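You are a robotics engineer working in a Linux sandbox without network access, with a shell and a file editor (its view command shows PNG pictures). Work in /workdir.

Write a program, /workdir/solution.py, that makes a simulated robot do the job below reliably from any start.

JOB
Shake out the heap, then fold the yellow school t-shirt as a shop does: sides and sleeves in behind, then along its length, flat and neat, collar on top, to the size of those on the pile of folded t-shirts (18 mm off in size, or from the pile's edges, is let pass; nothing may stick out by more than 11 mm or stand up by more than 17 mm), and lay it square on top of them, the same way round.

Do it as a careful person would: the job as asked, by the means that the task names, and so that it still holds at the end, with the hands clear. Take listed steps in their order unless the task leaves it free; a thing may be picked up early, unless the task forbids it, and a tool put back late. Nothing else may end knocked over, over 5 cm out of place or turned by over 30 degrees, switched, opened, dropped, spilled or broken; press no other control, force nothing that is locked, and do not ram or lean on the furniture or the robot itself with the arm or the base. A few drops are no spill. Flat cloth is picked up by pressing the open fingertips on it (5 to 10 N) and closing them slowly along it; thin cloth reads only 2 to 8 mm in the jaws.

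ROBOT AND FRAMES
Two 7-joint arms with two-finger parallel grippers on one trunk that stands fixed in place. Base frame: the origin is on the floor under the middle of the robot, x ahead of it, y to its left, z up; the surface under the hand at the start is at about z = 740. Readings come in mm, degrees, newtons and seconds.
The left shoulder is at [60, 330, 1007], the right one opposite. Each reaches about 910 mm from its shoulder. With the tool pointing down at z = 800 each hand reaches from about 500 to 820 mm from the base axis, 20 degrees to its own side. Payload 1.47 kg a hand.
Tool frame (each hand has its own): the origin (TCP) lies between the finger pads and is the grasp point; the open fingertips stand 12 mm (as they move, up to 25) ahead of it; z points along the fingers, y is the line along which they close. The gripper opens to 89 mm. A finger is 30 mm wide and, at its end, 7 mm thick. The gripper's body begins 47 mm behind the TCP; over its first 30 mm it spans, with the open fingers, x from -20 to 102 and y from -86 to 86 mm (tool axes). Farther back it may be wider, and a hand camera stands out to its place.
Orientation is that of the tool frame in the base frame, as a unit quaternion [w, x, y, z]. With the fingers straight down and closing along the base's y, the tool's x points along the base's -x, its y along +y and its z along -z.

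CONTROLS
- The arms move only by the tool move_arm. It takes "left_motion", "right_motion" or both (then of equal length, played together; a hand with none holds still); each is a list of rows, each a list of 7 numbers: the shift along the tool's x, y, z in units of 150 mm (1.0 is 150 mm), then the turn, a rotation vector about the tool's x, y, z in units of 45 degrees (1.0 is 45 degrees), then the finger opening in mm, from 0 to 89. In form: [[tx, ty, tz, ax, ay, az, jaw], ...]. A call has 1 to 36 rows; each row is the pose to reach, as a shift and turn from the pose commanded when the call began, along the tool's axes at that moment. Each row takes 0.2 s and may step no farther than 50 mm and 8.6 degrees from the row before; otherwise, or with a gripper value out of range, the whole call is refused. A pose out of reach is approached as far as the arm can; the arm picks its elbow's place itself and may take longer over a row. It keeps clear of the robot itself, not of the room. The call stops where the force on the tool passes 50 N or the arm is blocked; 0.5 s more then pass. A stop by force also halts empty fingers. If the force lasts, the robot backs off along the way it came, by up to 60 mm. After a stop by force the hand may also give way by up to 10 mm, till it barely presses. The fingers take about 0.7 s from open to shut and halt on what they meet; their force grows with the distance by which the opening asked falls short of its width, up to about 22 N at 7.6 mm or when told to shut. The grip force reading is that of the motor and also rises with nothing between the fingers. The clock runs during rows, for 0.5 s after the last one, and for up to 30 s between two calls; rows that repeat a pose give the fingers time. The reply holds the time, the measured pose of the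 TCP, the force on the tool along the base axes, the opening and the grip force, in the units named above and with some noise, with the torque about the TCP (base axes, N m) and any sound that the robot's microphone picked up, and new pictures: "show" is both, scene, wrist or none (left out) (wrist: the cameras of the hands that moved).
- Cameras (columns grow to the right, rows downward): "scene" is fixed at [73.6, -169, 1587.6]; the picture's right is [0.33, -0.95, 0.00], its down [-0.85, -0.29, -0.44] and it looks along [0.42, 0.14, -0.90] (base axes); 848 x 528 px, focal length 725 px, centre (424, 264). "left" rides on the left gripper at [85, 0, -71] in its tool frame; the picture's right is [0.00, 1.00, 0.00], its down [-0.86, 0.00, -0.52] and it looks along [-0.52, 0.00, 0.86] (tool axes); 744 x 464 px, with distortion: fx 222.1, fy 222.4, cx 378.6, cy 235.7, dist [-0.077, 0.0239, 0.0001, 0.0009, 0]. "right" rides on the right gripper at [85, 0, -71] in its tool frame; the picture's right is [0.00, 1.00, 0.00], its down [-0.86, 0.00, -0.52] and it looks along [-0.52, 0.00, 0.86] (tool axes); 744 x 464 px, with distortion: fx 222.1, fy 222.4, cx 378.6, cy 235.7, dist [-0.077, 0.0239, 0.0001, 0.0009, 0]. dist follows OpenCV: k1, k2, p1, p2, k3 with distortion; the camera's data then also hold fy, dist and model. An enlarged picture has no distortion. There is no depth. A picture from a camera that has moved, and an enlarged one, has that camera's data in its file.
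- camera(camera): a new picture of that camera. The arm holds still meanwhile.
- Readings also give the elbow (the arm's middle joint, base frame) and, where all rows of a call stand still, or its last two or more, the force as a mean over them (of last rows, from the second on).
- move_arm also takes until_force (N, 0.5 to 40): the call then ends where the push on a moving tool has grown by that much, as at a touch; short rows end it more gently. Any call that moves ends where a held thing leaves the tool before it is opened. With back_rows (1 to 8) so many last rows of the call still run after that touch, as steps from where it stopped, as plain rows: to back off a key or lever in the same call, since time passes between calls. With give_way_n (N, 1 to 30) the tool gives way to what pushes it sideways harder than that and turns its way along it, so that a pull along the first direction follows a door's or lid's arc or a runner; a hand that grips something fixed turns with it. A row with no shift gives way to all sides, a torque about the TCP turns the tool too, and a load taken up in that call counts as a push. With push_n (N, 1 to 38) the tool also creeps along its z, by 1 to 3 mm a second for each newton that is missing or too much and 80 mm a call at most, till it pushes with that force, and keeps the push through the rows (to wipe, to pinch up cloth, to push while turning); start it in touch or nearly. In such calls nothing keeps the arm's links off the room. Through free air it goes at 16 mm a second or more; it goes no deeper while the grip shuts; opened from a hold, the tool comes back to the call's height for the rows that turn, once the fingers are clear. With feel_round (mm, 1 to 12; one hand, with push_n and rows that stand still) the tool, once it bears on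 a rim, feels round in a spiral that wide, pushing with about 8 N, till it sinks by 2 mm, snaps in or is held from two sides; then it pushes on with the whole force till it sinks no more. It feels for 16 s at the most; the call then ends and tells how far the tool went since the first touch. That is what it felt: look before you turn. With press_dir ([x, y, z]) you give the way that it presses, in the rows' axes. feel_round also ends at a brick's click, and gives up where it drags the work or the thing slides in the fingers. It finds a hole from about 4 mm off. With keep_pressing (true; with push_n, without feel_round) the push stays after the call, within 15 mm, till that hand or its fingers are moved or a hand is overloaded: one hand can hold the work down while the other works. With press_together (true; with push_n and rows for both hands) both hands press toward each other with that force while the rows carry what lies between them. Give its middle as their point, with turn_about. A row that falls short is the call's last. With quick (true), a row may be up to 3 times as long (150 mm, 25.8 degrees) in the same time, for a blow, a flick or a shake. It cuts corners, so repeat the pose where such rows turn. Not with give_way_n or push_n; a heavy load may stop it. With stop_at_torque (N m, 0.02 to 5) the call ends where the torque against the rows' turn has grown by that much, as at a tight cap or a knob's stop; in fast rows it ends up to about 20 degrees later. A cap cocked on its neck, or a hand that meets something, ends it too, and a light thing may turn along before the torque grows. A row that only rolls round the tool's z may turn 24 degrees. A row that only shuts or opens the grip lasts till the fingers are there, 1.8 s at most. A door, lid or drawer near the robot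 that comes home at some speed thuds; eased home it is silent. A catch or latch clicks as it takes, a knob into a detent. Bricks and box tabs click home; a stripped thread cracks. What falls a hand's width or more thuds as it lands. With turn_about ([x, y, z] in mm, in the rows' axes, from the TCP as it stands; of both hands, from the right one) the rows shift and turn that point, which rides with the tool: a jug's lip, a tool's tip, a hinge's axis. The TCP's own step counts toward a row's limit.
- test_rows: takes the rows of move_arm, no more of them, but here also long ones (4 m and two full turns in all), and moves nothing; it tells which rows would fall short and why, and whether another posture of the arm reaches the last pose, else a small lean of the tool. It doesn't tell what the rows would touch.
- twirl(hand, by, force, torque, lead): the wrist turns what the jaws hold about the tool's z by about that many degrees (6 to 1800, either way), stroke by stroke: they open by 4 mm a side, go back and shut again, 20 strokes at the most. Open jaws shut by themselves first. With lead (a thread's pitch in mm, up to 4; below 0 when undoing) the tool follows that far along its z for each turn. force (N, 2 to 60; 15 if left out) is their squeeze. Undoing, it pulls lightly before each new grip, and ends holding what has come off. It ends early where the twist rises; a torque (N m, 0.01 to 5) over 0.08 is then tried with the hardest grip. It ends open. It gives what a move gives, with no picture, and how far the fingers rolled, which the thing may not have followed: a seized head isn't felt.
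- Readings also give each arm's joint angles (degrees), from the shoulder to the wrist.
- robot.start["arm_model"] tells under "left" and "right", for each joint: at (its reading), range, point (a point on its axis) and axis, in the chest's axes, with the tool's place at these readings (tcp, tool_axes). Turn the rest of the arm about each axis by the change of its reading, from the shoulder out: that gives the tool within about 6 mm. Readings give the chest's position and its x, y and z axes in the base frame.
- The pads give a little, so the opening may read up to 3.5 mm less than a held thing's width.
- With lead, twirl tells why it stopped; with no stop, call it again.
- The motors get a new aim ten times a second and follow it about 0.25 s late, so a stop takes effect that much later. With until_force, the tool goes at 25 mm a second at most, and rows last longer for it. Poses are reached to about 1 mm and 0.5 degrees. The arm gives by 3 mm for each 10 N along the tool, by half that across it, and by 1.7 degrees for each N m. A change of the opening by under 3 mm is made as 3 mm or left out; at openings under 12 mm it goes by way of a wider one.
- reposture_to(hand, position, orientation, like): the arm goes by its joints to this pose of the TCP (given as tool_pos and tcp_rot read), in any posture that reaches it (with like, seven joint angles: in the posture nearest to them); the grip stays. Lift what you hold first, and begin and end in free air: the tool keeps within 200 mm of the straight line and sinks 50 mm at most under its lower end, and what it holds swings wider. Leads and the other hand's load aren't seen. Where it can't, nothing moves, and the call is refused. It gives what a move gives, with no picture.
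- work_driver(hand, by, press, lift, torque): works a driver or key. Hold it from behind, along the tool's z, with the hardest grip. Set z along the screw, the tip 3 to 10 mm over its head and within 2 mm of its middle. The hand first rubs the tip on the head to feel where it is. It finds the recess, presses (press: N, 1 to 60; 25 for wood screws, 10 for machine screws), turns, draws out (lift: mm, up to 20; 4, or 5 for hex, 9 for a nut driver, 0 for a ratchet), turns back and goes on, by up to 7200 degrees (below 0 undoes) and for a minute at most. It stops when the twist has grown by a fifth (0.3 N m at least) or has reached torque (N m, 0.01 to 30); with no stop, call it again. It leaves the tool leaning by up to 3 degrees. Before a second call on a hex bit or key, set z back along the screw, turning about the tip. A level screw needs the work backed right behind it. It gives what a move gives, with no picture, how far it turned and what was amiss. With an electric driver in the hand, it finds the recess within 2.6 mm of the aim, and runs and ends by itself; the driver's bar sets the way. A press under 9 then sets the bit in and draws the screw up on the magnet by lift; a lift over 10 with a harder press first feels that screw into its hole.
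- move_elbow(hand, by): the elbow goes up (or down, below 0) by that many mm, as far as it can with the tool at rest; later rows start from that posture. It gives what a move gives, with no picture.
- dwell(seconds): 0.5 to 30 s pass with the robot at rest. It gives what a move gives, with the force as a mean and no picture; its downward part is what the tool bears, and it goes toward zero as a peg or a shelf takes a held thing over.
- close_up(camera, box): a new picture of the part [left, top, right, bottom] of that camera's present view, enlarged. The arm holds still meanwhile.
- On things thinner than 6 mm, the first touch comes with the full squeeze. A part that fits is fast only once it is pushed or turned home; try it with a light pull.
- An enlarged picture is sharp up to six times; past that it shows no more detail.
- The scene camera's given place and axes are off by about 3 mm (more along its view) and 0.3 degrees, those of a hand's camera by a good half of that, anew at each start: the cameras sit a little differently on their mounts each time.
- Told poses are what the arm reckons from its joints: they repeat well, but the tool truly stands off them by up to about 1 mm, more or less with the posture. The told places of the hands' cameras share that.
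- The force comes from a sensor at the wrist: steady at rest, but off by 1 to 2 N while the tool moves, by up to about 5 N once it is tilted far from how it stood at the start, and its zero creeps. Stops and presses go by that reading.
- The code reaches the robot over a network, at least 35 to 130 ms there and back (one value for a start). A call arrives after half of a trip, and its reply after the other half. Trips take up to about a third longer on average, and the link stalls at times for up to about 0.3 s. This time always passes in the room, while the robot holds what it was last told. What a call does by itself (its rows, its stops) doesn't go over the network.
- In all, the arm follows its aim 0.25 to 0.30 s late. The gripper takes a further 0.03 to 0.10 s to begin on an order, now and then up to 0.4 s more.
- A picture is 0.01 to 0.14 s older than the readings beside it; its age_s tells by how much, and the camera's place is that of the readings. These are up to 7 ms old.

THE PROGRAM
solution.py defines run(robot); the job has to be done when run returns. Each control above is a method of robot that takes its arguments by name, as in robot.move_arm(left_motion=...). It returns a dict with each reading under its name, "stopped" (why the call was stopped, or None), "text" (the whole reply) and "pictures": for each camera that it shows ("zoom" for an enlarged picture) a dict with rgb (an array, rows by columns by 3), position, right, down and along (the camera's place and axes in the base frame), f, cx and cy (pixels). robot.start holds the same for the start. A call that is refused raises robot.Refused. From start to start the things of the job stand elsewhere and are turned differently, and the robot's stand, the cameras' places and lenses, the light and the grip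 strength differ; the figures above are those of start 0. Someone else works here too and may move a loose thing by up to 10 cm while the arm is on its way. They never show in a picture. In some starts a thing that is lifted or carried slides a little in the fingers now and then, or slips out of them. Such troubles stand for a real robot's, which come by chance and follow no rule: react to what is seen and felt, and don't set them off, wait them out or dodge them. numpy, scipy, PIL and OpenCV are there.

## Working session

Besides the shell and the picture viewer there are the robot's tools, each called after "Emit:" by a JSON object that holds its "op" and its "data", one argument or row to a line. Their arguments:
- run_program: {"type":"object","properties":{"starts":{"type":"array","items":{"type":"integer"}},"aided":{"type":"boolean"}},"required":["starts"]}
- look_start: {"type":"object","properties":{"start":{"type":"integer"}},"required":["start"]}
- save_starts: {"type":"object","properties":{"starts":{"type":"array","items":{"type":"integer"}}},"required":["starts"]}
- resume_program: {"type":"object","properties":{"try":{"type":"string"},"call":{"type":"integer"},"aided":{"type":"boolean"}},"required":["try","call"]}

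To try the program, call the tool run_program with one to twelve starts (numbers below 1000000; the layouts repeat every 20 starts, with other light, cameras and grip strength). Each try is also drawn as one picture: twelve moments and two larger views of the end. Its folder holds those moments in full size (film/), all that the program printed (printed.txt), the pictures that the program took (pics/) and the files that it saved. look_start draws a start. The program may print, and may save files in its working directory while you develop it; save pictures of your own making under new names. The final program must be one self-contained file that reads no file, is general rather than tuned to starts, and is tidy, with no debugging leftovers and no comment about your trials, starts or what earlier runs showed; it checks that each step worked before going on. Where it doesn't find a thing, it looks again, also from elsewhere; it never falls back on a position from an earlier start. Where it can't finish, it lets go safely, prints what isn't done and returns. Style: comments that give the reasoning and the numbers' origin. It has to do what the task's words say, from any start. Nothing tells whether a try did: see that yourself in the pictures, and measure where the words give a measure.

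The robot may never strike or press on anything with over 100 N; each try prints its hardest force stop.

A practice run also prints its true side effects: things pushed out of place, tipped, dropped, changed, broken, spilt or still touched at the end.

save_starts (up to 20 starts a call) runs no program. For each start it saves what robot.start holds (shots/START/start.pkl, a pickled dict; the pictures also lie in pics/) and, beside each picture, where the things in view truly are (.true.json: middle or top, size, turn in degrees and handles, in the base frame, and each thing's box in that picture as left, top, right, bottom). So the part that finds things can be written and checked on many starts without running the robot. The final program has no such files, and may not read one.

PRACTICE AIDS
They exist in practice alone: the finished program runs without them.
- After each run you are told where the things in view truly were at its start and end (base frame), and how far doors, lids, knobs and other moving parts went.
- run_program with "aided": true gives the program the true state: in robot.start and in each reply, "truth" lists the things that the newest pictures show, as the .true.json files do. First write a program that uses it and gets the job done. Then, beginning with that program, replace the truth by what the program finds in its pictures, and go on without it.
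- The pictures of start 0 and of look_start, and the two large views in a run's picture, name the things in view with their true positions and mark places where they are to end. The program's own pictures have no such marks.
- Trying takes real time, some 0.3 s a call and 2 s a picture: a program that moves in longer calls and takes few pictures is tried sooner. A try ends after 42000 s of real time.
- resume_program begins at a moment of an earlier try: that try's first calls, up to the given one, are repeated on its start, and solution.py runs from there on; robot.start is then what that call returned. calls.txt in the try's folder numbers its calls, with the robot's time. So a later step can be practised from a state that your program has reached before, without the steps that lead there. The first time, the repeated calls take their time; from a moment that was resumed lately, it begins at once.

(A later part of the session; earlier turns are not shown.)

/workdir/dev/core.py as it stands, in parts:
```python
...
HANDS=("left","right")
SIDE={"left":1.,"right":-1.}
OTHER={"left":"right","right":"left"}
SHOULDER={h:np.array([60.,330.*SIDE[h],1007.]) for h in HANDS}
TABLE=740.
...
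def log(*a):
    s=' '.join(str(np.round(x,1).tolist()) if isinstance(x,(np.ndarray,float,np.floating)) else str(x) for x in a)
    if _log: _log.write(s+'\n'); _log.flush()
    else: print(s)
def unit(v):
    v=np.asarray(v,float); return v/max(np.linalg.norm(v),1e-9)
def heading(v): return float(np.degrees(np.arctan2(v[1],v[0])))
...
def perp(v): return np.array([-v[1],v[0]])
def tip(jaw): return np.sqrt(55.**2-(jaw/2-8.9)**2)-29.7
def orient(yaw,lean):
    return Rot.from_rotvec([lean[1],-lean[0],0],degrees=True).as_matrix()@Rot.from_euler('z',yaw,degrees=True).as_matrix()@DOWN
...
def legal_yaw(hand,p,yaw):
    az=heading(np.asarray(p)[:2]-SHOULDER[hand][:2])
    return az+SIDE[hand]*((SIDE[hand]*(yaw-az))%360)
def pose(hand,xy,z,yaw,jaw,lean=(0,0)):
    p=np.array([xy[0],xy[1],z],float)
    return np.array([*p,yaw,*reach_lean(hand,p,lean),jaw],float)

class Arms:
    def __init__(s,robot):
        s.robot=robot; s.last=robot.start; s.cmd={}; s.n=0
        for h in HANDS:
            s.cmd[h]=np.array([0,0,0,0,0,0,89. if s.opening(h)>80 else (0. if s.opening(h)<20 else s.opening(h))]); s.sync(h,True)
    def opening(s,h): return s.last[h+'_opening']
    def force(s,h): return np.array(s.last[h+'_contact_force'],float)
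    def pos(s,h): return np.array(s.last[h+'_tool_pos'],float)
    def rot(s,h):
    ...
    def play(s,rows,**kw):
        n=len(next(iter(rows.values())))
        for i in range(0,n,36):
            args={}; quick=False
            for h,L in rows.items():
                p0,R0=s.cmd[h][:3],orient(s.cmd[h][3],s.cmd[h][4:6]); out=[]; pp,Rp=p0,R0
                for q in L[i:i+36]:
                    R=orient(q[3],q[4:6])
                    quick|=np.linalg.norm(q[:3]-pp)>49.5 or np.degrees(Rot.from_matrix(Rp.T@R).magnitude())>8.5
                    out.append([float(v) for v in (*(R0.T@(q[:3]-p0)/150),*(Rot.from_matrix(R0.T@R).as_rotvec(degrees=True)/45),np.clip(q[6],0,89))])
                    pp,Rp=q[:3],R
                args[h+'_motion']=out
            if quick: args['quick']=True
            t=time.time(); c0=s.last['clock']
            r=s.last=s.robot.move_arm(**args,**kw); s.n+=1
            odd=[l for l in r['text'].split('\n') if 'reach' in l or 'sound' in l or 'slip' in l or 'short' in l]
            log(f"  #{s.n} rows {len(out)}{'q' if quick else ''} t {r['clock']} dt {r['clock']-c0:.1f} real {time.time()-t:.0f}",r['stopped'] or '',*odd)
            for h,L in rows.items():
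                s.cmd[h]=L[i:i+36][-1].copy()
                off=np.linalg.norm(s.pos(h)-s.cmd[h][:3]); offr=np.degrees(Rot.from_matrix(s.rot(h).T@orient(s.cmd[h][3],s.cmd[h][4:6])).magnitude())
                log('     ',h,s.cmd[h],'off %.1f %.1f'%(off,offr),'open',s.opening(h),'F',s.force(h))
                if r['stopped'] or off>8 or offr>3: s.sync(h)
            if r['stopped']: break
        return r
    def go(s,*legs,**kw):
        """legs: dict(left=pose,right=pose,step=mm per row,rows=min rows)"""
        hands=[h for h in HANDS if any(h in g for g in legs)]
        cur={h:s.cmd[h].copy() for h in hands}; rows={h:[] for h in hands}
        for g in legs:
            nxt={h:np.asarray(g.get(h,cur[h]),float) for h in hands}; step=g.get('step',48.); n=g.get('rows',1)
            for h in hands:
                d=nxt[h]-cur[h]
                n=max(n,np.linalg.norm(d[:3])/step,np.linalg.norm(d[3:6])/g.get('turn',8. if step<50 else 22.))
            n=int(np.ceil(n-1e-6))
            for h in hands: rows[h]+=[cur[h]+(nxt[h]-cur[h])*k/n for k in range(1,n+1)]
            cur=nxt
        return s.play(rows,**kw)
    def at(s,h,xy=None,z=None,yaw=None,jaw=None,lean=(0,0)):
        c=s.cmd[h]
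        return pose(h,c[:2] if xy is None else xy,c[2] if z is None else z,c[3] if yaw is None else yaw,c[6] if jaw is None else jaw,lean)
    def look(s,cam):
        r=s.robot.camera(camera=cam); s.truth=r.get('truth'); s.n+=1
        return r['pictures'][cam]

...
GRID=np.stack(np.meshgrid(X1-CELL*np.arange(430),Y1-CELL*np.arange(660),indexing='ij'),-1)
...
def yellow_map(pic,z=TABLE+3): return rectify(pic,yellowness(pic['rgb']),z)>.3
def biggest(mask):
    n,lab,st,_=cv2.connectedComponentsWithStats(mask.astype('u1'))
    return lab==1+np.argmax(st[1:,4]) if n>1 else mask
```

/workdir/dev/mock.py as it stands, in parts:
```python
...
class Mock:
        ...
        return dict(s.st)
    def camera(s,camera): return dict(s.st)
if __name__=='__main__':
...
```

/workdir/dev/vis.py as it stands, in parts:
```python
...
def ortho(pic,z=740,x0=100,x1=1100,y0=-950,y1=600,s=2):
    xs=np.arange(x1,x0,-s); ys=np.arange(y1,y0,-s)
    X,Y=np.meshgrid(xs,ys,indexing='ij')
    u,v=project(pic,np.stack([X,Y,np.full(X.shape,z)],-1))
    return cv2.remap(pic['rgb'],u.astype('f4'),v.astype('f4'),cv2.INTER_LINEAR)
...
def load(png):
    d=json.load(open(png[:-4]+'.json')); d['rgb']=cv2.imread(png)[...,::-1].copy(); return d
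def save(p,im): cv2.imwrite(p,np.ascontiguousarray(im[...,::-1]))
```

```bash
cd /workdir; ls runs; grep -vE '^      ' runs/004_start0/log.txt | cut -c1-260
```

```text
002_start0
003_start0
003_start1
003_start2
003_start3
003_start4
003_start5
003_start6
003_start7
004_start0
004_start1
004_start2
004_start3
004_start4
004_start5
004_start6
004_start7
heap [417.5, -68.7]
  #1 rows 13q t 4.7 dt 4.7 real 197 
  #2 rows 9q t 7.4 dt 2.7 real 170 
SNAP hang0 n 5 own [[413.0, -2.0, 1037.0], [465.0, 40.0, 1106.0], [465.0, -52.0, 1021.0], [400.0, 26.0, 951.0]] neck [492.0, -8.0, 1026.0] open 0.1 top 1231.0
  #6 rows 10q t 11.1 dt 3.7 real 193 
SNAP laid0 n 9 own [[352.0, -176.0, 742.0], [410.0, -162.0, 765.0], [430.0, -217.0, 741.0], [353.0, -113.0, 741.0]] neck [443.0, -162.0, 742.0] open 0.2 top 862.0
tail [426.0, -26.0] [-0.2, -1.0] len 195.7
  #10 rows 13q t 12.9 dt 1.8 real 76 stopped in row 5 (left hand): the force on the tool passed its limit at 61 N (the readings are from after the stop) (hand on the other arm); the commanded pose is now the measured one
SNAP pinched0 n 11 own [[349.0, -181.0, 742.0], [409.0, -168.0, 764.0], [432.0, -220.0, 741.0], [350.0, -116.0, 742.0]] neck [448.0, -169.0, 742.0] open 0.2 top 860.0
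  #12 rows 3q t 14.8 dt 1.9 real 81 stopped in row 3 (left hand): the force on the tool passed its limit at 56 N (the readings are from after the stop) (hand on the other arm); the commanded pose is now the measured one
  #13 rows 11q t 18.4 dt 3.6 real 33 
SNAP hang1 n 16 own [[349.0, -181.0, 742.0], [406.0, -169.0, 764.0], [432.0, -220.0, 741.0], [350.0, -116.0, 741.0]] neck [448.0, -168.0, 742.0] open 0.2 top 854.0
  #17 rows 14q t 23.0 dt 4.6 real 18 
SNAP laid1 n 20 own [[349.0, -181.0, 742.0], [406.0, -169.0, 764.0], [432.0, -220.0, 741.0], [350.0, -116.0, 741.0]] neck [448.0, -168.0, 742.0] open 0.2 top 854.0
tail [406.0, -330.0] [-0.0, 1.0] len 720.0
  #21 rows 14q t 29.0 dt 6.0 real 146 
SNAP pinched1 n 22 own [[348.0, -185.0, 741.0], [405.0, -171.0, 763.0], [436.0, -220.0, 741.0], [350.0, -116.0, 741.0]] neck [448.0, -168.0, 742.0] open 0.2 top 849.0
  #23 rows 11q t 32.9 dt 3.9 real 102 
SNAP diag n 26 own [[578.0, -271.0, 1067.0], [539.0, -231.0, 1116.0], [576.0, -292.0, 919.0], [477.0, -239.0, 883.0]] neck [606.0, -189.0, 901.0] open 0.1 top 1262.0
  #27 rows 9q t 36.5 dt 3.6 real 103 
SNAP diaglaid n 30 own [[356.0, -288.0, 775.0], [340.0, -221.0, 753.0], [557.0, -295.0, 741.0], [506.0, -227.0, 741.0]] neck [611.0, -187.0, 760.0] open 0.3 top 836.0
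held {'left': 1, 'right': 1} [array([690.87602361, 623.88450854, 752.31753934, 670.54476361]), array([ 93.96861178,  90.1482113 , 294.2432667 , 243.56662333])]
no diagonal
  #31 rows 7q t 40.6 dt 4.1 real 129 
SNAP diagview n 34 own [[356.0, -288.0, 775.0], [340.0, -221.0, 753.0], [557.0, -295.0, 741.0], [506.0, -227.0, 741.0]] neck [611.0, -187.0, 760.0] open 0.3 top 836.0
third [356.0, -288.0] [-0.4, 0.9]
  #35 rows 16q t 42.7 dt 2.1 real 86  left hand out of reach, approached as far as the arm can: row 6 (row 6: the arm would meet the other arm; short by 65.0 mm and 13.0 degrees)
  #36 rows 11q t 46.6 dt 3.9 real 136 
SNAP third n 39 own [[530.0, -139.0, 1132.0], [509.0, -84.0, 1190.0], [521.0, -145.0, 983.0], [455.0, -97.0, 952.0]] neck [582.0, -91.0, 969.0] open 0.1 top 1333.0
  #40 rows 1 t 47.9 dt 1.3 real 26 
stretch 424 -0.4
  #41 rows 1 t 48.7 dt 0.8 real 29 
stretch 448 0.3
  #42 rows 1 t 50.3 dt 1.6 real 49 
stretch 472 0.0
  #43 rows 1 t 51.3 dt 1.0 real 30 
stretch 496 0.0
  #44 rows 1 t 52.3 dt 1.0 real 32 
stretch 520 0.2
  #45 rows 1 t 53.1 dt 0.8 real 25 
stretch 544 0.2
  #46 rows 1 t 54.0 dt 0.9 real 29 
stretch 568 0.1
  #47 rows 1 t 55.0 dt 1.0 real 31 
stretch 592 -0.0
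  #48 rows 1 t 55.9 dt 0.9 real 30 
stretch 616 -0.2
  #49 rows 1 t 56.7 dt 0.8 real 26 
stretch 640 -0.1
SNAP stretched n 52 own [[528.0, -263.0, 1133.0], [508.0, -208.0, 1188.0], [519.0, -268.0, 982.0], [451.0, -221.0, 950.0]] neck [584.0, -232.0, 969.0] open 0.1 top 1333.0
  #53 rows 14q t 61.4 dt 4.7 real 150 
SNAP flat0 n 56 own [[329.0, -290.0, 774.0], [328.0, -214.0, 754.0], [541.0, -270.0, 741.0], [457.0, -194.0, 741.0]] neck [588.0, -188.0, 750.0] open 0.3 top 811.0
  #57 rows 7q t 65.0 dt 3.6 real 67 
SNAP flat n 60 own [[339.0, -293.0, 766.0], [332.0, -213.0, 754.0], [541.0, -270.0, 741.0], [457.0, -194.0, 741.0]] neck [588.0, -189.0, 749.0] open 0.3 top 811.0
```

```bash
cd /workdir; for i in 1 2 3 4 5 6 7; do echo == $i; grep -E 'stopped|reach|tail|hang1|laid1|diag n|held' runs/004_start$i/log.txt | sed -e 's/the force on the tool passed its limit//; s/(the readings are from after the stop)//; s/; the commanded pose is now the measured one//; s/, approached as far as the arm can//; s/\.0//g' | cut -c1-170; done; ls runs/004_start2/pics | grep png | tr '\n' ' '
```

```text
== 1
tail [374, -114] [0.2, -1] len 109.1
  #10 rows 14q t 13.9 dt 2 real 109 stopped in row 5 (right hand):  at 83 N  (hand on the other arm) left hand out of reach: row 5 (row 5: the arm would meet the other ar
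  #13 rows 11q t 16.8 dt 1.2 real 15 stopped in row 4 (left hand):  at 62 N  (hand on the other arm)
SNAP hang1 n 16 own [[396, -206, 742], [388, -202, 759], [401, -126, 741], [409, -216, 750]] neck [434, -197, 802] open 0.2 top 841
SNAP laid1 n 20 own [[396, -206, 742], [388, -202, 759], [401, -126, 741], [409, -216, 750]] neck [434, -197, 802] open 0.2 top 841
tail [410, -350] [-0.2, 1] len 740.1
SNAP diag n 26 own [[553, -265, 995], [524, -249, 1023], [556, -186, 984], [512, -186, 1057]] neck [633, -303, 1042] open 0.1 top 1254
held {'left': 3, 'right': 1} [array([694.53787514, 653.16112867, 601.50133832, 586.75707069]), array([139.20190372, 126.28606416, 178.24356931, 1498779293])]
== 2
tail [448, -52] [-0.2, -1] len 174.7
SNAP hang1 n 16 own [[510, 19, 1398], [556, -9, 1149], [527, -40, 948], [506, 35, 1119]] neck [443, -75, 1023] open 0.1 top 1428
SNAP laid1 n 20 own [[402, 406, 811], [511, 250, 742], [476, 108, 741], [461, 275, 747]] neck [379, 130, 744] open 0.2 top 835
tail [454, 72] [-0.1, 1] len 322.6
SNAP diag n 26 own [[563, 215, 1211], [598, 94, 948], [567, -41, 1203], [539, 61, 944]] neck [561, -35, 1168] open 0.2 top 1247
held {'left': 0, 'right': 2} [array([ 25.44818265, 264.61407748, 242.95927642, 262.23846018]), array([273.8104819 , 297.5707983 ,  34.14059168, 251.31569788])]
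  #36 rows 10q t 54 dt 2.4 real 95 stopped in row 7 (right hand): the held thing left the tool
== 3
tail [378, -102] [0.1, -1] len 120
  #10 rows 13q t 14 dt 1.8 real 90 stopped in row 4 (right hand):  at 95 N  (hand on the other arm)
SNAP hang1 n 16 own [[452, -156, 746], [397, -222, 753], [386, -111, 741], [475, -148, 743]] neck [370, -159, 742] open 0.2 top 825
SNAP laid1 n 20 own [[452, -156, 746], [397, -222, 753], [386, -111, 741], [475, -148, 743]] neck [370, -159, 742] open 0.2 top 825
tail [340, -328] [0.3, 1] len 720.5
SNAP diag n 26 own [[562, -142, 990], [585, -232, 1102], [529, -198, 1018], [619, -210, 977]] neck [524, -251, 1048] open 0.1 top 1254
held {'left': 0, 'right': 1} [array([562.86689368, 641.25933911, 602.23130108, 657.81725426]), array([1973819427, 130640227 , 1483732637, 240.54947516])]
  #36 rows 11q t 51.3 dt 2.1 real 93 stopped in row 7 (right hand): the held thing left the tool
  #53 rows 14q t 67.3 dt 4 real 115  left hand out of reach: row 14 (row 14: the arm would meet the robot's body; short by 10 mm and 0 degrees)
== 4
tail [516, -172] [-1, -0] len 125.5
  #10 rows 13q t 14.6 dt 1.7 real 109 stopped in row 4 (right hand):  at 66 N  (hand on the other arm)
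  #12 rows 3q t 18.2 dt 3.6 real 151 stopped in row 3 (left hand):  at 61 N  (hand on the other arm)
SNAP hang1 n 16 own [[459, -169, 749], [404, -237, 756], [414, -116, 741], [487, -149, 743]] neck [368, -161, 742] open 0.2 top 833
SNAP laid1 n 20 own [[459, -169, 749], [404, -237, 756], [414, -116, 741], [487, -149, 743]] neck [368, -161, 742] open 0.2 top 833
tail [350, -324] [0.3, 0.9] len 715.7
SNAP diag n 26 own [[570, -162, 1024], [577, -237, 1137], [523, -177, 1044], [626, -218, 984]] neck [505, -250, 1069] open 0.1 top 1259
held {'left': 0, 'right': 1} [array([553.21260832, 633.74962722, 564.43865034, 643.51269607]), array([212.12310105,  85.59561905, 149.97403109, 216.68504794])]
== 5
tail [310, -148] [1, 0] len 115.3
  #10 rows 13q t 13.8 dt 1.7 real 95 stopped in row 5 (left hand):  at 139 N  (hand on the other arm)
  #12 rows 3q t 15.8 dt 2 real 77 stopped in row 3 (left hand):  at 64 N  (hand on the other arm)
SNAP hang1 n 16 own [[395, -201, 741], [406, -180, 748], [391, -115, 741], [407, -193, 752]] neck [430, -176, 803] open 0.2 top 842
SNAP laid1 n 20 own [[395, -201, 741], [406, -180, 748], [391, -115, 741], [407, -193, 752]] neck [430, -176, 803] open 0.2 top 842
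tail [392, -336] [0.1, 1] len 726
  #21 rows 14q t 25.6 dt 2.2 real 33 stopped in row 6 (right hand):  at 59 N 
  #23 rows 11q t 27 dt 1.4 real 38 stopped in row 3 (right hand): the held thing left the tool
SNAP diag n 26 own [[395, -201, 741], [405, -180, 748], [391, -114, 741], [407, -193, 752]] neck [432, -177, 800] open 0.2 top 837
held {'left': 2, 'right': 0} [array([616.77462659, 597.85110186, 531.47769473, 610.56919346]), array([149.35330596, 164.25775476, 197.41431052, 158.85782952])]
  #53 rows 14q t 55.5 dt 4.2 real 255  left hand out of reach: row 14 (row 14: the arm would meet the robot's body; short by 16 mm and 0 degrees)
== 6
tail [422, -30] [-0.1, -1] len 191.3
  #10 rows 13q t 14.1 dt 2 real 108 stopped in row 5 (right hand):  at 68 N  (hand on the other arm)
  #12 rows 3q t 16.1 dt 2 real 68 stopped in row 3 (left hand):  at 58 N  (hand on the other arm)
  #13 rows 11q t 18.8 dt 2.7 real 25  left hand out of reach: row 7 (row 7: the arm is stretched; short by 35 mm and 2 degrees)
SNAP hang1 n 16 own [[342, -208, 742], [417, -202, 764], [435, -257, 741], [332, -116, 744]] neck [484, -187, 742] open 0.2 top 838
SNAP laid1 n 20 own [[342, -208, 742], [417, -202, 764], [435, -257, 741], [332, -116, 744]] neck [484, -187, 742] open 0.2 top 838
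tail [392, -354] [0.1, 1] len 744
SNAP diag n 26 own [[542, -256, 1067], [545, -210, 1120], [629, -245, 1032], [503, -277, 957]] neck [578, -171, 983] open 0.1 top 1262
held {'left': 1, 'right': 1} [array([672.9033363 , 611.95106013, 658.18348506, 692.49296025]), array([103.57977602, 100.10579404, 203.38773316, 137.13267298])]
  #35 rows 14q t 40.8 dt 2.2 real 87 stopped in row 6 (right hand):  at 50 N  (hand on the other arm)
  #53 rows 14q t 58.3 dt 4.6 real 179  left hand out of reach: row 14 (row 14: the arm would meet the robot's body; short by 20 mm and 0 degrees)
== 7
tail [308, -144] [1, -0.1] len 119.3
  #10 rows 13q t 12.6 dt 1.6 real 104 stopped in row 5 (left hand):  at 64 N  (hand on the other arm)
  #12 rows 3q t 14.6 dt 2 real 72 stopped in row 3 (left hand):  at 65 N  (hand on the other arm)
SNAP hang1 n 16 own [[390, -183, 742], [407, -166, 754], [383, -118, 741], [405, -206, 751]] neck [425, -183, 805] open 0.2 top 840
SNAP laid1 n 20 own [[390, -183, 742], [407, -166, 754], [383, -118, 741], [405, -206, 751]] neck [425, -183, 805] open 0.2 top 840
tail [394, -334] [0.1, 1] len 724
SNAP diag n 26 own [[548, -211, 1053], [509, -211, 1065], [544, -140, 1010], [536, -201, 1102]] neck [590, -269, 1017] open 0.1 top 1257
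held {'left': 2, 'right': 1} [array([614.44642565, 595.25558376, 533.25548286, 593.47199597]), array([114.32383828,  90.55020707, 195.84825759, 105.98933909])]
  #36 rows 11q t 46 dt 2.6 real 154 stopped in row 8 (right hand): the held thing left the tool
  #53 rows 14q t 59.9 dt 4.3 real 133  left hand out of reach: row 14 (row 14: the arm would meet the robot's body; short by 20 mm and 0 degrees)
000_left.png 000_right.png 000_scene.png 004_scene.png 005_left.png 006_right.png 008_scene.png 009_left.png 010_right.png 012_left.png 016_scene.png 017_left.png 018_right.png 020_scene.png 021_left.png 022_right.png 025_right.png 027_scene.png 028_left.png 029_right.png 031_scene.png 032_left.png 033_right.png 035_scene.png 036_left.png 037_right.png 041_scene.png 042_left.png 043_right.png 055_scene.png 056_left.png 057_right.png 060_scene.png 061_left.png 062_right.png 064_scene.png 065_left.png 066_right.png 
```

```bash
cd /workdir; cat > dev/sheet.py <<'EOF'
import sys,glob; sys.path.insert(0,'/workdir/dev')
from vis import *
def sheet(files,out='view/o.png',w=400,cols=4,orth=False,box=(180,920,-420,500)):
    ims=[]
    for f in files:
        p=load(f)
        im=ortho(p,742,*box,s=(box[3]-box[2])/w) if orth else cv2.resize(p['rgb'],(w,int(w*.623)),interpolation=cv2.INTER_AREA)
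        im=np.ascontiguousarray(im); t=f.split('/'); cv2.putText(im,t[1][-7:]+' '+t[-1][:-4],(2,12),0,.42,(255,80,255),1); ims.append(im)
    ims=[i[:ims[0].shape[0],:ims[0].shape[1]] for i in ims]
    while len(ims)%cols: ims.append(ims[0]*0)
    save(out,np.vstack([np.hstack(ims[i:i+cols]) for i in range(0,len(ims),cols)]))
EOF
python3 -c "
import sys; sys.path.insert(0,'dev')
from sheet import *
fs=sorted(glob.glob('runs/004_start2/pics/*.png'))[3:]
sheet(fs[:30],w=320,cols=5)"
```

```text
(no output)
```

View /workdir/view/o.png

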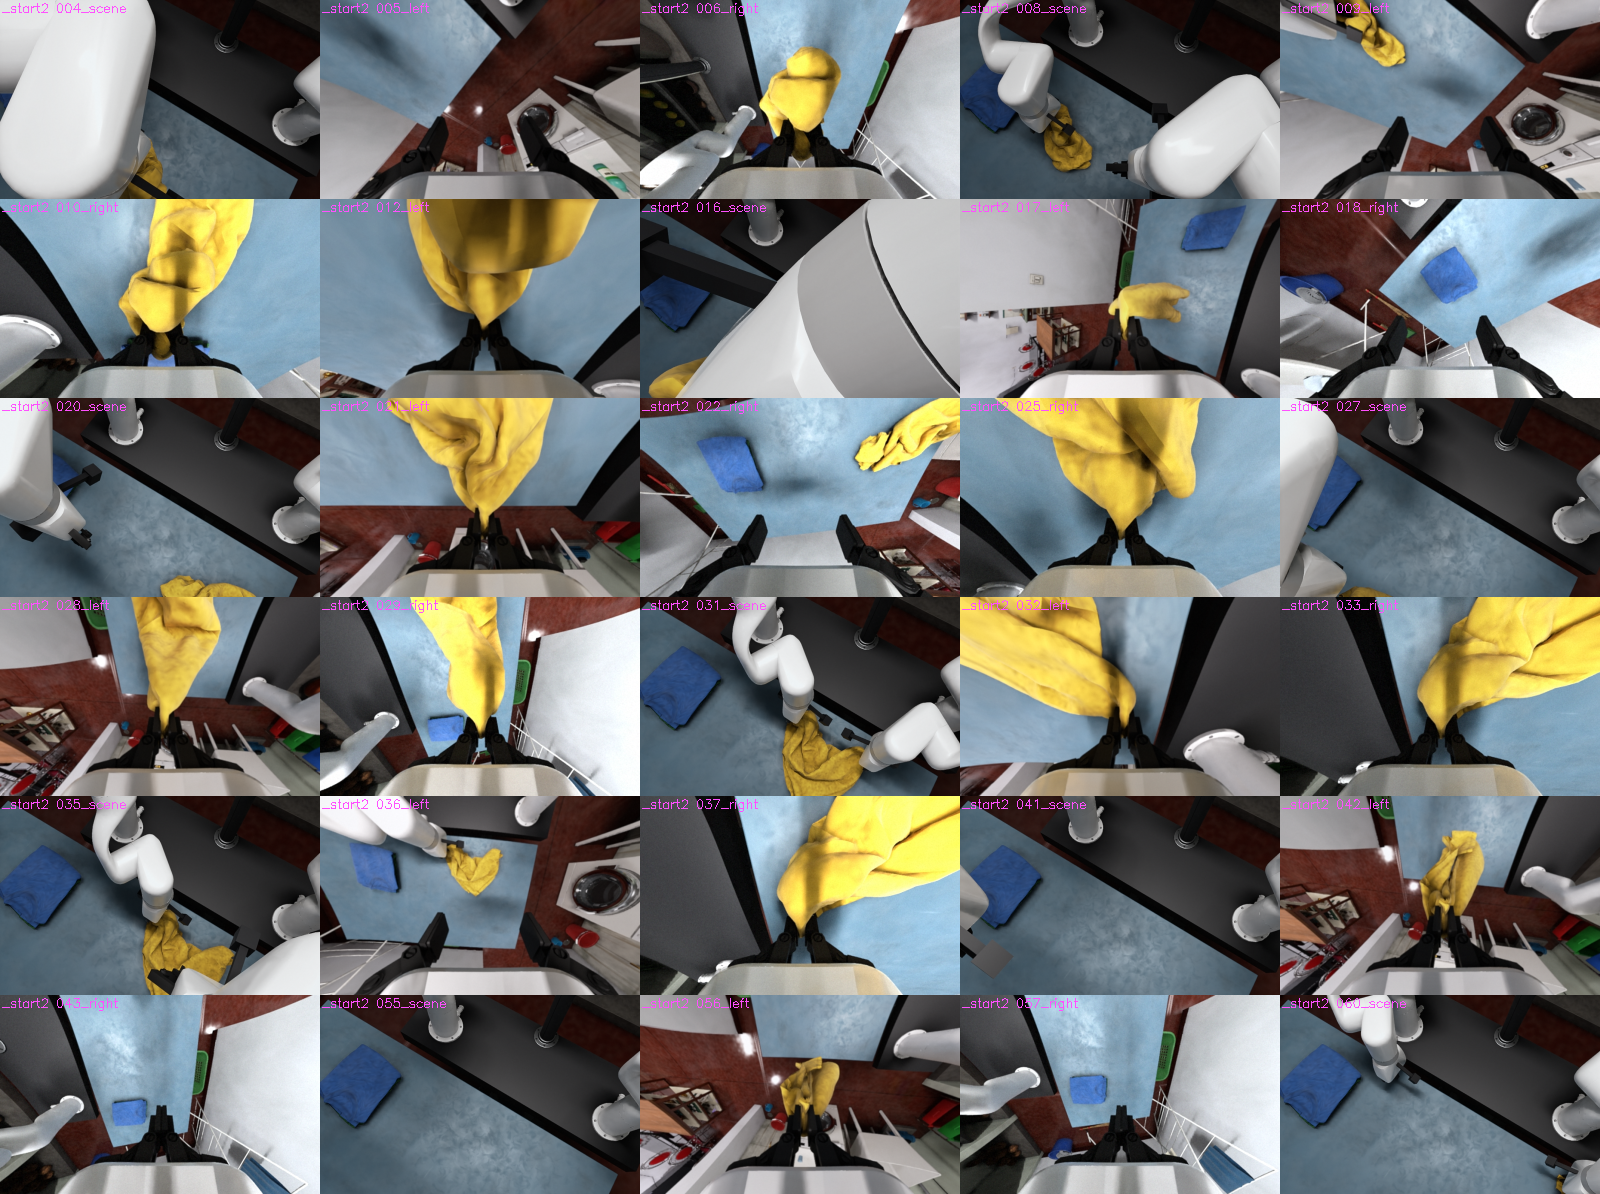

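```bash
cd /workdir; grep SNAP runs/004_start2/log.txt | sed 's/\.0//g' | cut -c1-170; grep -A2 -E '#(10|21|23|35|36) ' runs/004_start2/log.txt | sed 's/\.0//g'| cut -c1-150; python3 -c "
import sys; sys.path.insert(0,'dev')
from sheet import *
d='runs/004_start2/pics/'
a=load(d+'031_scene.png')['rgb'][228:528,330:730]; a=cv2.resize(a,(620,464))
b=load(d+'036_left.png')['rgb'][40:240,250:470]; b=cv2.resize(b,(510,464),interpolation=cv2.INTER_CUBIC)
c=load(d+'042_left.png')['rgb'][40:340,250:490]; c=cv2.resize(c,(370,464),interpolation=cv2.INTER_CUBIC)
e=load('runs/003_start0/pics/003_zoom.png')['rgb'];f=load('runs/003_start1/pics/003_zoom.png')['rgb']
r=np.hstack([e,f]); r=np.pad(r,((0,0),(0,1500-r.shape[1]),(0,0)))
save('view/o.png',np.vstack([np.hstack([a,b,c]),r]))"; ls runs/003_start0/pics
```

```text
SNAP hang0 n 5 own [[476, 68, 963], [479, 39, 995], [445, -75, 1079], [442, 24, 1079]] neck [445, -46, 1187] open 0.1 top 1227
SNAP laid0 n 9 own [[444, -58, 744], [438, -111, 742], [399, -264, 741], [402, -167, 745]] neck [390, -263, 817] open 0.2 top 856
SNAP pinched0 n 11 own [[450, -55, 774], [434, -105, 755], [404, -262, 741], [403, -168, 745]] neck [390, -264, 816] open 0.1 top 856
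SNAP hang1 n 16 own [[510, 19, 1398], [556, -9, 1149], [527, -40, 948], [506, 35, 1119]] neck [443, -75, 1023] open 0.1 top 1428
SNAP laid1 n 20 own [[402, 406, 811], [511, 250, 742], [476, 108, 741], [461, 275, 747]] neck [379, 130, 744] open 0.2 top 835
SNAP pinched1 n 22 own [[401, 406, 811], [511, 250, 742], [451, 109, 765], [461, 275, 747]] neck [407, 117, 746] open 0.2 top 835
SNAP diag n 26 own [[563, 215, 1211], [598, 94, 948], [567, -41, 1203], [539, 61, 944]] neck [561, -35, 1168] open 0.2 top 1247
SNAP diaglaid n 30 own [[271, 215, 781], [513, 105, 752], [270, -43, 770], [485, 58, 746]] neck [273, -37, 748] open 0.3 top 818
SNAP diagview n 34 own [[278, 225, 745], [514, 105, 752], [271, -43, 771], [485, 58, 746]] neck [273, -37, 748] open 0.3 top 819
SNAP third n 39 own [[590, 211, 1000], [544, 247, 1237], [497, 171, 958], [520, 245, 1275]] neck [525, 271, 1006] open 0.1 top 1286
SNAP stretched n 52 own [[594, 391, 1002], [543, 370, 1246], [512, 384, 951], [520, 371, 1285]] neck [555, 440, 1019] open 0.1 top 1298
SNAP flat0 n 56 own [[280, 522, 518], [278, 376, 744], [350, 483, 515], [239, 368, 756]] neck [284, 457, 566] open 0.1 top 771
SNAP flat n 60 own [[146, 540, 2], [235, 576, 2], [349, 510, 3], [245, 597, 14]] neck [267, 471, 1] open 0.2 top 83
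  #10 rows 13q t 16.2 dt 4.5 real 245 
      left [444.1, -73.7, 792.6, 79.9, 0, 0, 0] off 1.9 0.4 open 7.1 F [0.5, -0.4, -0.3]
SNAP pinched0 n 11 own [[450, -55, 774], [434, -105, 755], [404, -262, 741], [403, -168, 745]] neck [390, -264, 816] open 0.1 top 856
--
  #21 rows 14q t 36.5 dt 9.6 real 451 
      right [451.5, 93.9, 792.6, -83.6, 0, 0, 0] off 0.9 0.2 open 7.6 F [-0.2, 0.1, -0.4]
SNAP pinched1 n 22 own [[401, 406, 811], [511, 250, 742], [451, 109, 765], [461, 275, 747]] neck [407, 117, 746] open 0.2 top 835
  #23 rows 11q t 40.3 dt 3.8 real 160 
      left [560, 198.3, 1230, 90, 5.8, -1.5, 0] off 0.5 0.1 open 7.1 F [0, -0.2, -0.4]
      right [560, -58.3, 1230, -90, 12.3, 6.7, 0] off 0.5 0.2 open 7.6 F [-0.3, 0, -1]
--
  #35 rows 17q t 51.6 dt 5.7 real 231 
      left [467.3, 67.3, 792.6, 152.4, 0, 0, 0] off 0.2 0.1 open 7.6 F [-0.4, -0.2, -0.2]
  #36 rows 10q t 54 dt 2.4 real 95 stopped in row 7 (right hand): the held thing left the tool; the commanded pose is now the measured one
      left [520, 270, 1300, 90, 9.9, -1.3, 0] off 12.8 2.1 open 7.6 F [0.3, -0.2, -0.5]
      right [520, -130, 1300, -90, 14.7, 6.4, 0] off 14.2 0.4 open 0 F [-0.5, 0.4, -0.8]
000_left.json
000_left.png
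000_right.json
000_right.png
000_scene.json
000_scene.png
002_right.json
002_right.png
003_zoom.json
003_zoom.png
004_scene.json
004_scene.png
```

View /workdir/view/o.png

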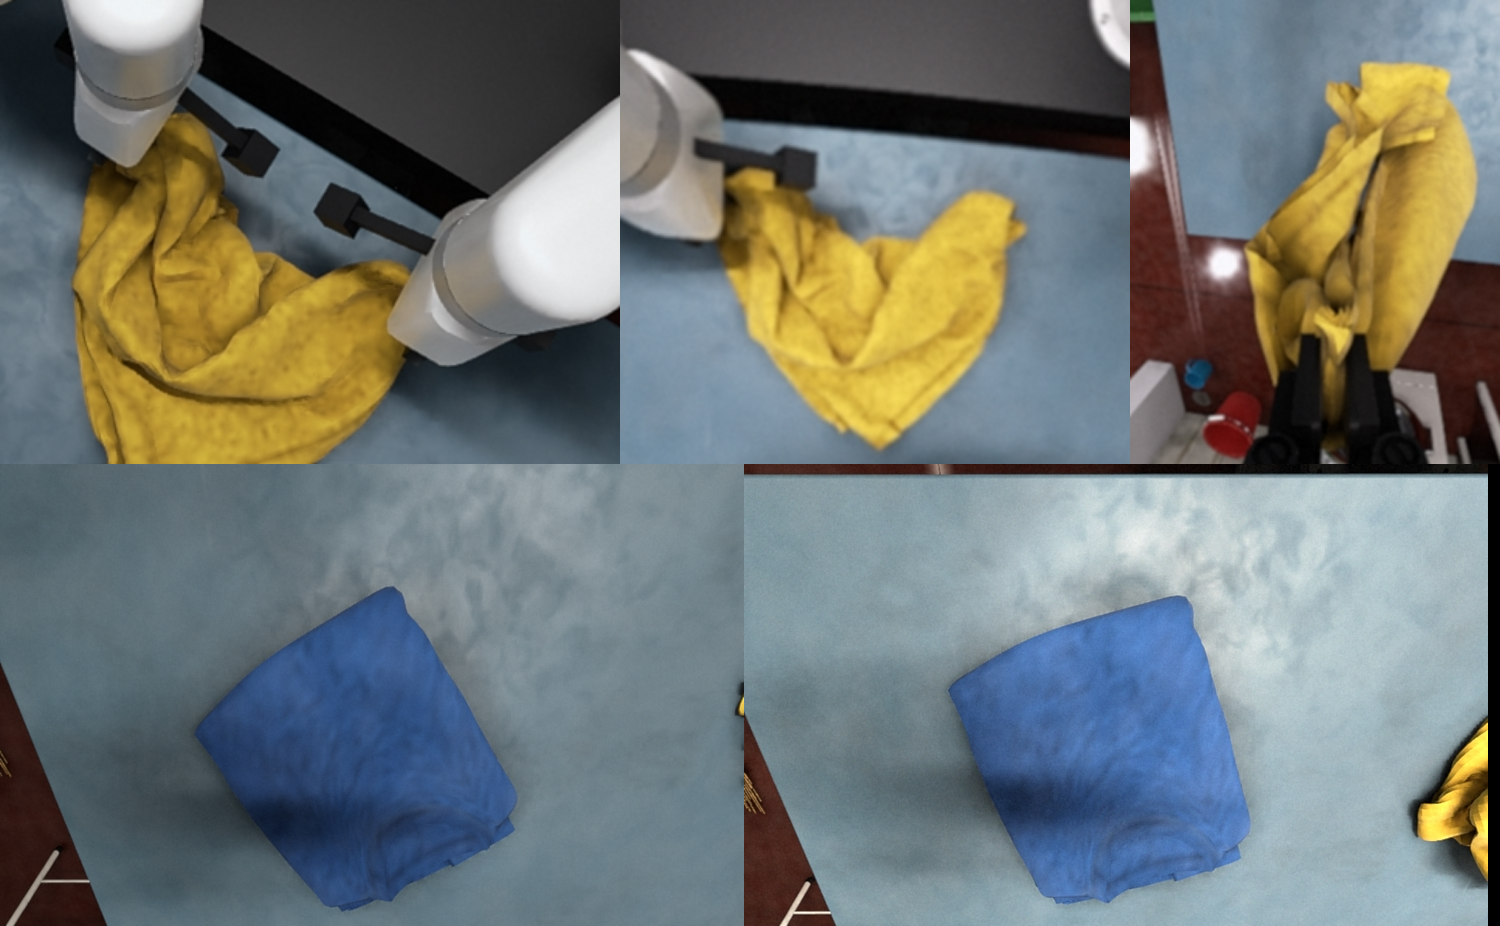

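```bash
cd /workdir
python3 - <<'EOF'
s=open('dev/core.py').read()
s=s.replace('''class Arms:''','''def balls(hand,q):
    R=orient(q[3],q[4:6]); j=q[6]/2
    own=np.array([[0,j,-3,22],[0,-j,-3,22],[0,j+18,-60,30],[0,-j-18,-60,30],[0,0,-100,55],[0,0,-160,48],[0,0,-230,55],[88,0,-75,30],[55,0,-115,24]],float)
    P=q[:3]+own[:,:3]@R.T; S=SHOULDER[hand]; z=R[:,2]
    v=q[:3]-247*z-S; W=S+v-76*unit(v-(v@z)*z)
    d=np.clip(np.linalg.norm(W-S),100,648); e=unit(W-S); a=(298**2-351**2+d*d)/(2*d)
    E=S+a*e+np.sqrt(max(298**2-a*a,0))*unit(np.array([0,0,1.])-e[2]*e)
    arm=[W+(E-W)*t for t in np.linspace(0,1,6)]+[E+(S-E)*t for t in np.linspace(.25,1,4)]+[S-[0,0,k] for k in (90,180)]
    return np.vstack([P,arm]),np.r_[own[:,3],np.full(len(arm),66.)]
def clearance(ql,qr):
    (a,ra),(b,rb)=balls('left',ql),balls('right',qr)
    return float((np.linalg.norm(a[:,None]-b,axis=2)-ra[:,None]-rb).min())
class Unsafe(Exception): pass

class Arms:''')
s=s.replace('''        n=len(next(iter(rows.values())))
        for i in range(0,n,36):''','''        n=len(next(iter(rows.values())))
        gap=s.gap(rows)
        if gap<min(5,clearance(s.cmd['left'],s.cmd['right'])-1): raise Unsafe(f'gap {gap:.0f}')
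        for i in range(0,n,36):''')
s=s.replace('''real {time.time()-t:.0f}"''','''real {time.time()-t:.0f} gap {gap:.0f}"''')
s=s.replace('''    def go(s,*legs,**kw):
        """legs: dict(left=pose,right=pose,step=mm per row,rows=min rows)"""
''','''    def gap(s,rows):
        n=len(next(iter(rows.values())))
        return min(clearance(*(rows[h][k] if h in rows else s.cmd[h] for h in HANDS)) for k in range(n))
    def go(s,*legs,**kw): return s.play(s.rows(legs),**kw)
    def rows(s,legs):
        """legs: dict(left=pose,right=pose,step=mm per row,rows=min rows)"""
''').replace('''            cur=nxt
        return s.play(rows,**kw)''','''            cur=nxt
        return rows''')
open('dev/core.py','w').write(s)
EOF
cat > dev/e4.py <<'EOF'
START=int(os.getcwd().split('start')[-1].split('_')[0]) if 'start' in os.getcwd() else 0
def shirt(A):
    for src in (getattr(A,'truth',None),A.last.get('truth')):
        for t in src or []:
            if 'own_corners' in t: return t
def snap(A,tag,cams=('scene','left','right')):
    pics={}; t=None
    for c in cams:
        pics[c]=A.look(c); t=shirt(A) or t
    log('SNAP',tag,'n',A.n,'own',t and t['own_corners'],'neck',t and t['neck'],'open',t and t['lies_open'],'top',t and t['top_z'])
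    return pics,t
OUT={h:SIDE[h]*270 for h in HANDS}
def view_pose(h,y=None,x=430,z=1120): return pose(h,(x,50+SIDE[h]*280 if y is None else y),z,OUT[h],89,(0,-12*SIDE[h]))
def pinch_legs(A,h,xy,close_dir,jaw=60,press=2.,base=TABLE):
    az=heading(np.asarray(xy)-SHOULDER[h][:2]); best=None
    z=lambda j: base+tip(j)-press
    for k in (90,-90):
        yaw=legal_yaw(h,xy,heading(close_dir)+k)
        if abs(SIDE[h]*(yaw-az)-180)>165: continue
        P=lambda zz,j: pose(h,xy,zz,yaw,j)
        legs=[{h:P(z(jaw)+70,jaw),'step':140},{h:P(z(jaw)+8,jaw)},{h:P(z(jaw),jaw),'rows':2}]
        legs+=[{h:P(z(j),j)} for j in (jaw/2,0)]
        legs+=[{h:P(z(0)+2,0)},{h:P(z(0)+30,0)}]
        cost=abs(yaw-SIDE[h]*240)-10*min(A.gap(A.rows(legs)),40)
        if best is None or cost<best[0]: best=cost,legs
    return best[1]
def tail(pics,score):
    m=biggest(np.any([yellow_map(p) for p in pics],0)); P=GRID[m]
    T=P[np.argmax(score(P))]
    return T,unit(P[np.linalg.norm(P-T,axis=1)<45].mean(0)-T)
def shake(poses,n=2,dz=130):
    lo={h:q-[0,0,dz,0,0,0,0] for h,q in poses.items()}
    return [lo|{'step':140},poses|{'step':140},{'rows':1}]*n
def stretch(A,more,f=3.):
    l,r=A.cmd['left'],A.cmd['right']; d=unit((l-r)[:2])*more/2
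    A.go(dict(left=A.at('left',l[:2]+d),right=A.at('right',r[:2]-d),step=6),until_force=f)
    w=np.linalg.norm((A.cmd['left']-A.cmd['right'])[:2]); log('stretched to',w); return w/2
def run(robot):
    try: job(robot)
    except Unsafe as e: print('unsafe',e)
def job(robot):
    A=Arms(robot)
    c=GRID[biggest(yellow_map(robot.start['pictures']['right'],790)&yellow_map(robot.start['pictures']['left'],790))].mean(0)
    A.go(dict(right=A.at('right',c,930,-180,89),left=view_pose('left',520),step=140),dict(right=A.at('right',c,800,-180,89)),dict(right=A.at('right',jaw=0,xy=c,z=800,yaw=-180)))
    hi=A.at('right',(440,200),1220,-230)
    A.go({'right':A.at('right',z=950),'step':90},{'right':hi,'step':120},*shake({'right':hi}),{'right':A.at('right',(440,240),1050,-230),'step':90},
         {'right':A.at('right',(440,-220),810,-230),'step':80},{'right':A.at('right',(440,-220),810,-230,70)},
         {'right':A.at('right',(440,-230),920,-230,89),'step':140},dict(right=view_pose('right',-330),left=view_pose('left',230),step=140))
    pics,t=snap(A,'laid0')
    T,inw=tail([pics['left']],lambda P:P[:,1]); log('tail',T,inw)
    A.go(*pinch_legs(A,'left',T+inw*20,perp(inw)))
    hi=A.at('left',(440,-60),1380,250)
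    A.go({'left':A.at('left',z=1000),'right':view_pose('right',-480,z=1050),'step':100},{'left':hi,'step':120},{'rows':2})
    snap(A,'hang',('right',))
    A.go(*shake({'left':hi},2),{'rows':1})
    snap(A,'hang shaken',('right',))
    A.go({'left':A.at('left',(440,-130),1240,250),'step':90},{'left':A.at('left',(420,540),830,270),'right':view_pose('right',-100,z=1080),'step':80})
    pics,t=snap(A,'laid1'); e=A.cmd['left'][:2]
    T,inw=tail([pics['right']],lambda P:np.linalg.norm(P-e,axis=1)*(P[:,1]<350)); log('tail',T,inw)
    g=T+inw*20; w=np.linalg.norm(g-e)/2; yc=70
    A.go(*pinch_legs(A,'right',g,perp(inw)))
    two=lambda x,z,w: dict(left=A.at('left',(x,yc+w),z,270),right=A.at('right',(x,yc-w),z,-270))
    A.go(two(480,1150,w)|{'step':100})
    w=stretch(A,260)
    snap(A,'diag taut',('left',))
    A.go(*shake(two(480,1150,w-12),1),two(690,1100,w-5)|{'step':90},two(290,790,w-5)|{'step':70})
    pics,t=snap(A,'diaglaid')
    own=np.array(t['own_corners']); near={x:int(np.argmin(np.linalg.norm(own-A.pos(x),axis=1))) for x in HANDS}
    log('held',near,*[np.linalg.norm(own-A.pos(x),axis=1) for x in HANDS])
    o=HANDS[START%2]; h=OTHER[o]
    A.go({o:A.at(o,jaw=70)},{o:A.at(o,z=900,jaw=89),'step':140},{o:view_pose(o,yc+SIDE[o]*220,450),'step':140})
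    pics,t=snap(A,'diagview')
    A.robot.close_up(camera=o,box=[190,0,570,300]); A.n+=1
    T,inw=tail([pics[o]],lambda P:P[:,0]*(P[:,0]<850)); log('third',T,inw)
    g=T+inw*15; w=np.linalg.norm(g-A.cmd[h][:2])/2-10
    A.go(*pinch_legs(A,o,g,perp(inw),45))
    A.go(two(480,1270,w)|{'step':100},*shake(two(480,1270,w),1))
    w=stretch(A,240)
    snap(A,'third taut',('left','right'))
    A.go(*shake(two(480,1270,w-10),2),two(760,1220,w-3)|{'step':90},{'rows':1},two(290,800,w-3)|{'step':70},two(285,772,w-3))
    snap(A,'flat0',('left',))
    A.go({x:A.at(x,jaw=50) for x in HANDS},{x:A.at(x,z=880,jaw=60) for x in HANDS}|{'step':140},{x:view_pose(x,x=480) for x in HANDS}|{'step':140})
    snap(A,'flat')
    for x in HANDS: A.robot.close_up(camera=x,box=[190,0,570,300])
EOF
cat dev/core.py dev/e4.py > solution.py; python3 dev/mock.py 2>&1 | grep -vE '^      |SNAP' | tail -50; python3 - <<'EOF'
exec(open('/workdir/dev/core.py').read())
print('old collision', clearance(pose('left',(422,-48),830,79,60),pose('right',(400,-220),830,-90,0)))
print('old ok', clearance(pose('left',(444,-74),765,80,60),pose('right',(400,-220),830,-90,0)))
print('outward 200', clearance(pose('left',(450,100),765,270,60),pose('right',(450,-100),765,-270,0)))
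EOF
```

```text
  #1 rows 17q t 4.0 dt 4.0 real 0 gap 202 
  #2 rows 26q t 9.8 dt 5.8 real 0 gap 196 
tail [424.0, 36.0] [-0.1, -1.0]
  #6 rows 11q t 12.6 dt 2.8 real 0 gap 277 
  #7 rows 9q t 15.0 dt 2.4 real 0 gap 319 
  #9 rows 7q t 17.0 dt 2.0 real 0 gap 321 
  #11 rows 12q t 20.0 dt 3.0 real 0 gap 257 
tail [436.0, -172.0] [-0.0, 1.0]
  #15 rows 10q t 22.6 dt 2.6 real 0 gap 465 
  #16 rows 4q t 24.0 dt 1.4 real 0 gap 487 
  #17 rows 22 t 29.0 dt 5.0 real 0 gap 526 
stretched to 952.2
  #19 rows 14q t 32.4 dt 3.4 real 0 gap 518 
held {'left': 3, 'right': 2} [599.9, 593.3, 715.9, 534.5] [352.7, 387.7, 287.8, 422.3]
  #23 rows 5q t 34.0 dt 1.6 real 0 gap 451 
Traceback (most recent call last):
  File "/workdir/dev/mock.py", line 26, in <module>
    g={}; exec(open('/workdir/solution.py').read(),g); g['run'](Mock())
  File "<string>", line 178, in run
  File "<string>", line 212, in job
AttributeError: 'Mock' object has no attribute 'close_up'
old collision -54.271886016169475
old ok -11.262787223847049
outward 200 90.0
```

```bash
cd /workdir; sed -i 's/    def camera(s,camera): return dict(s.st)/    def camera(s,camera): return dict(s.st)\n    def close_up(s,camera,box): return dict(s.st,pictures={"zoom":s.st["pictures"][camera]})/' dev/mock.py; python3 dev/mock.py 2>&1 | grep -vE '^      |SNAP' | tail -8
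```

```text
  #23 rows 5q t 34.0 dt 1.6 real 0 gap 451 
third [524.0, -90.0] [-1.0, -0.2]
  #28 rows 12q t 37.0 dt 3.0 real 0 gap 266 
  #29 rows 9q t 39.4 dt 2.4 real 0 gap 244 
  #30 rows 20 t 44.0 dt 4.6 real 0 gap 265 
stretched to 598.7
  #33 rows 22q t 49.0 dt 5.0 real 0 gap 458 
  #35 rows 5q t 50.6 dt 1.6 real 0 gap 465 
```

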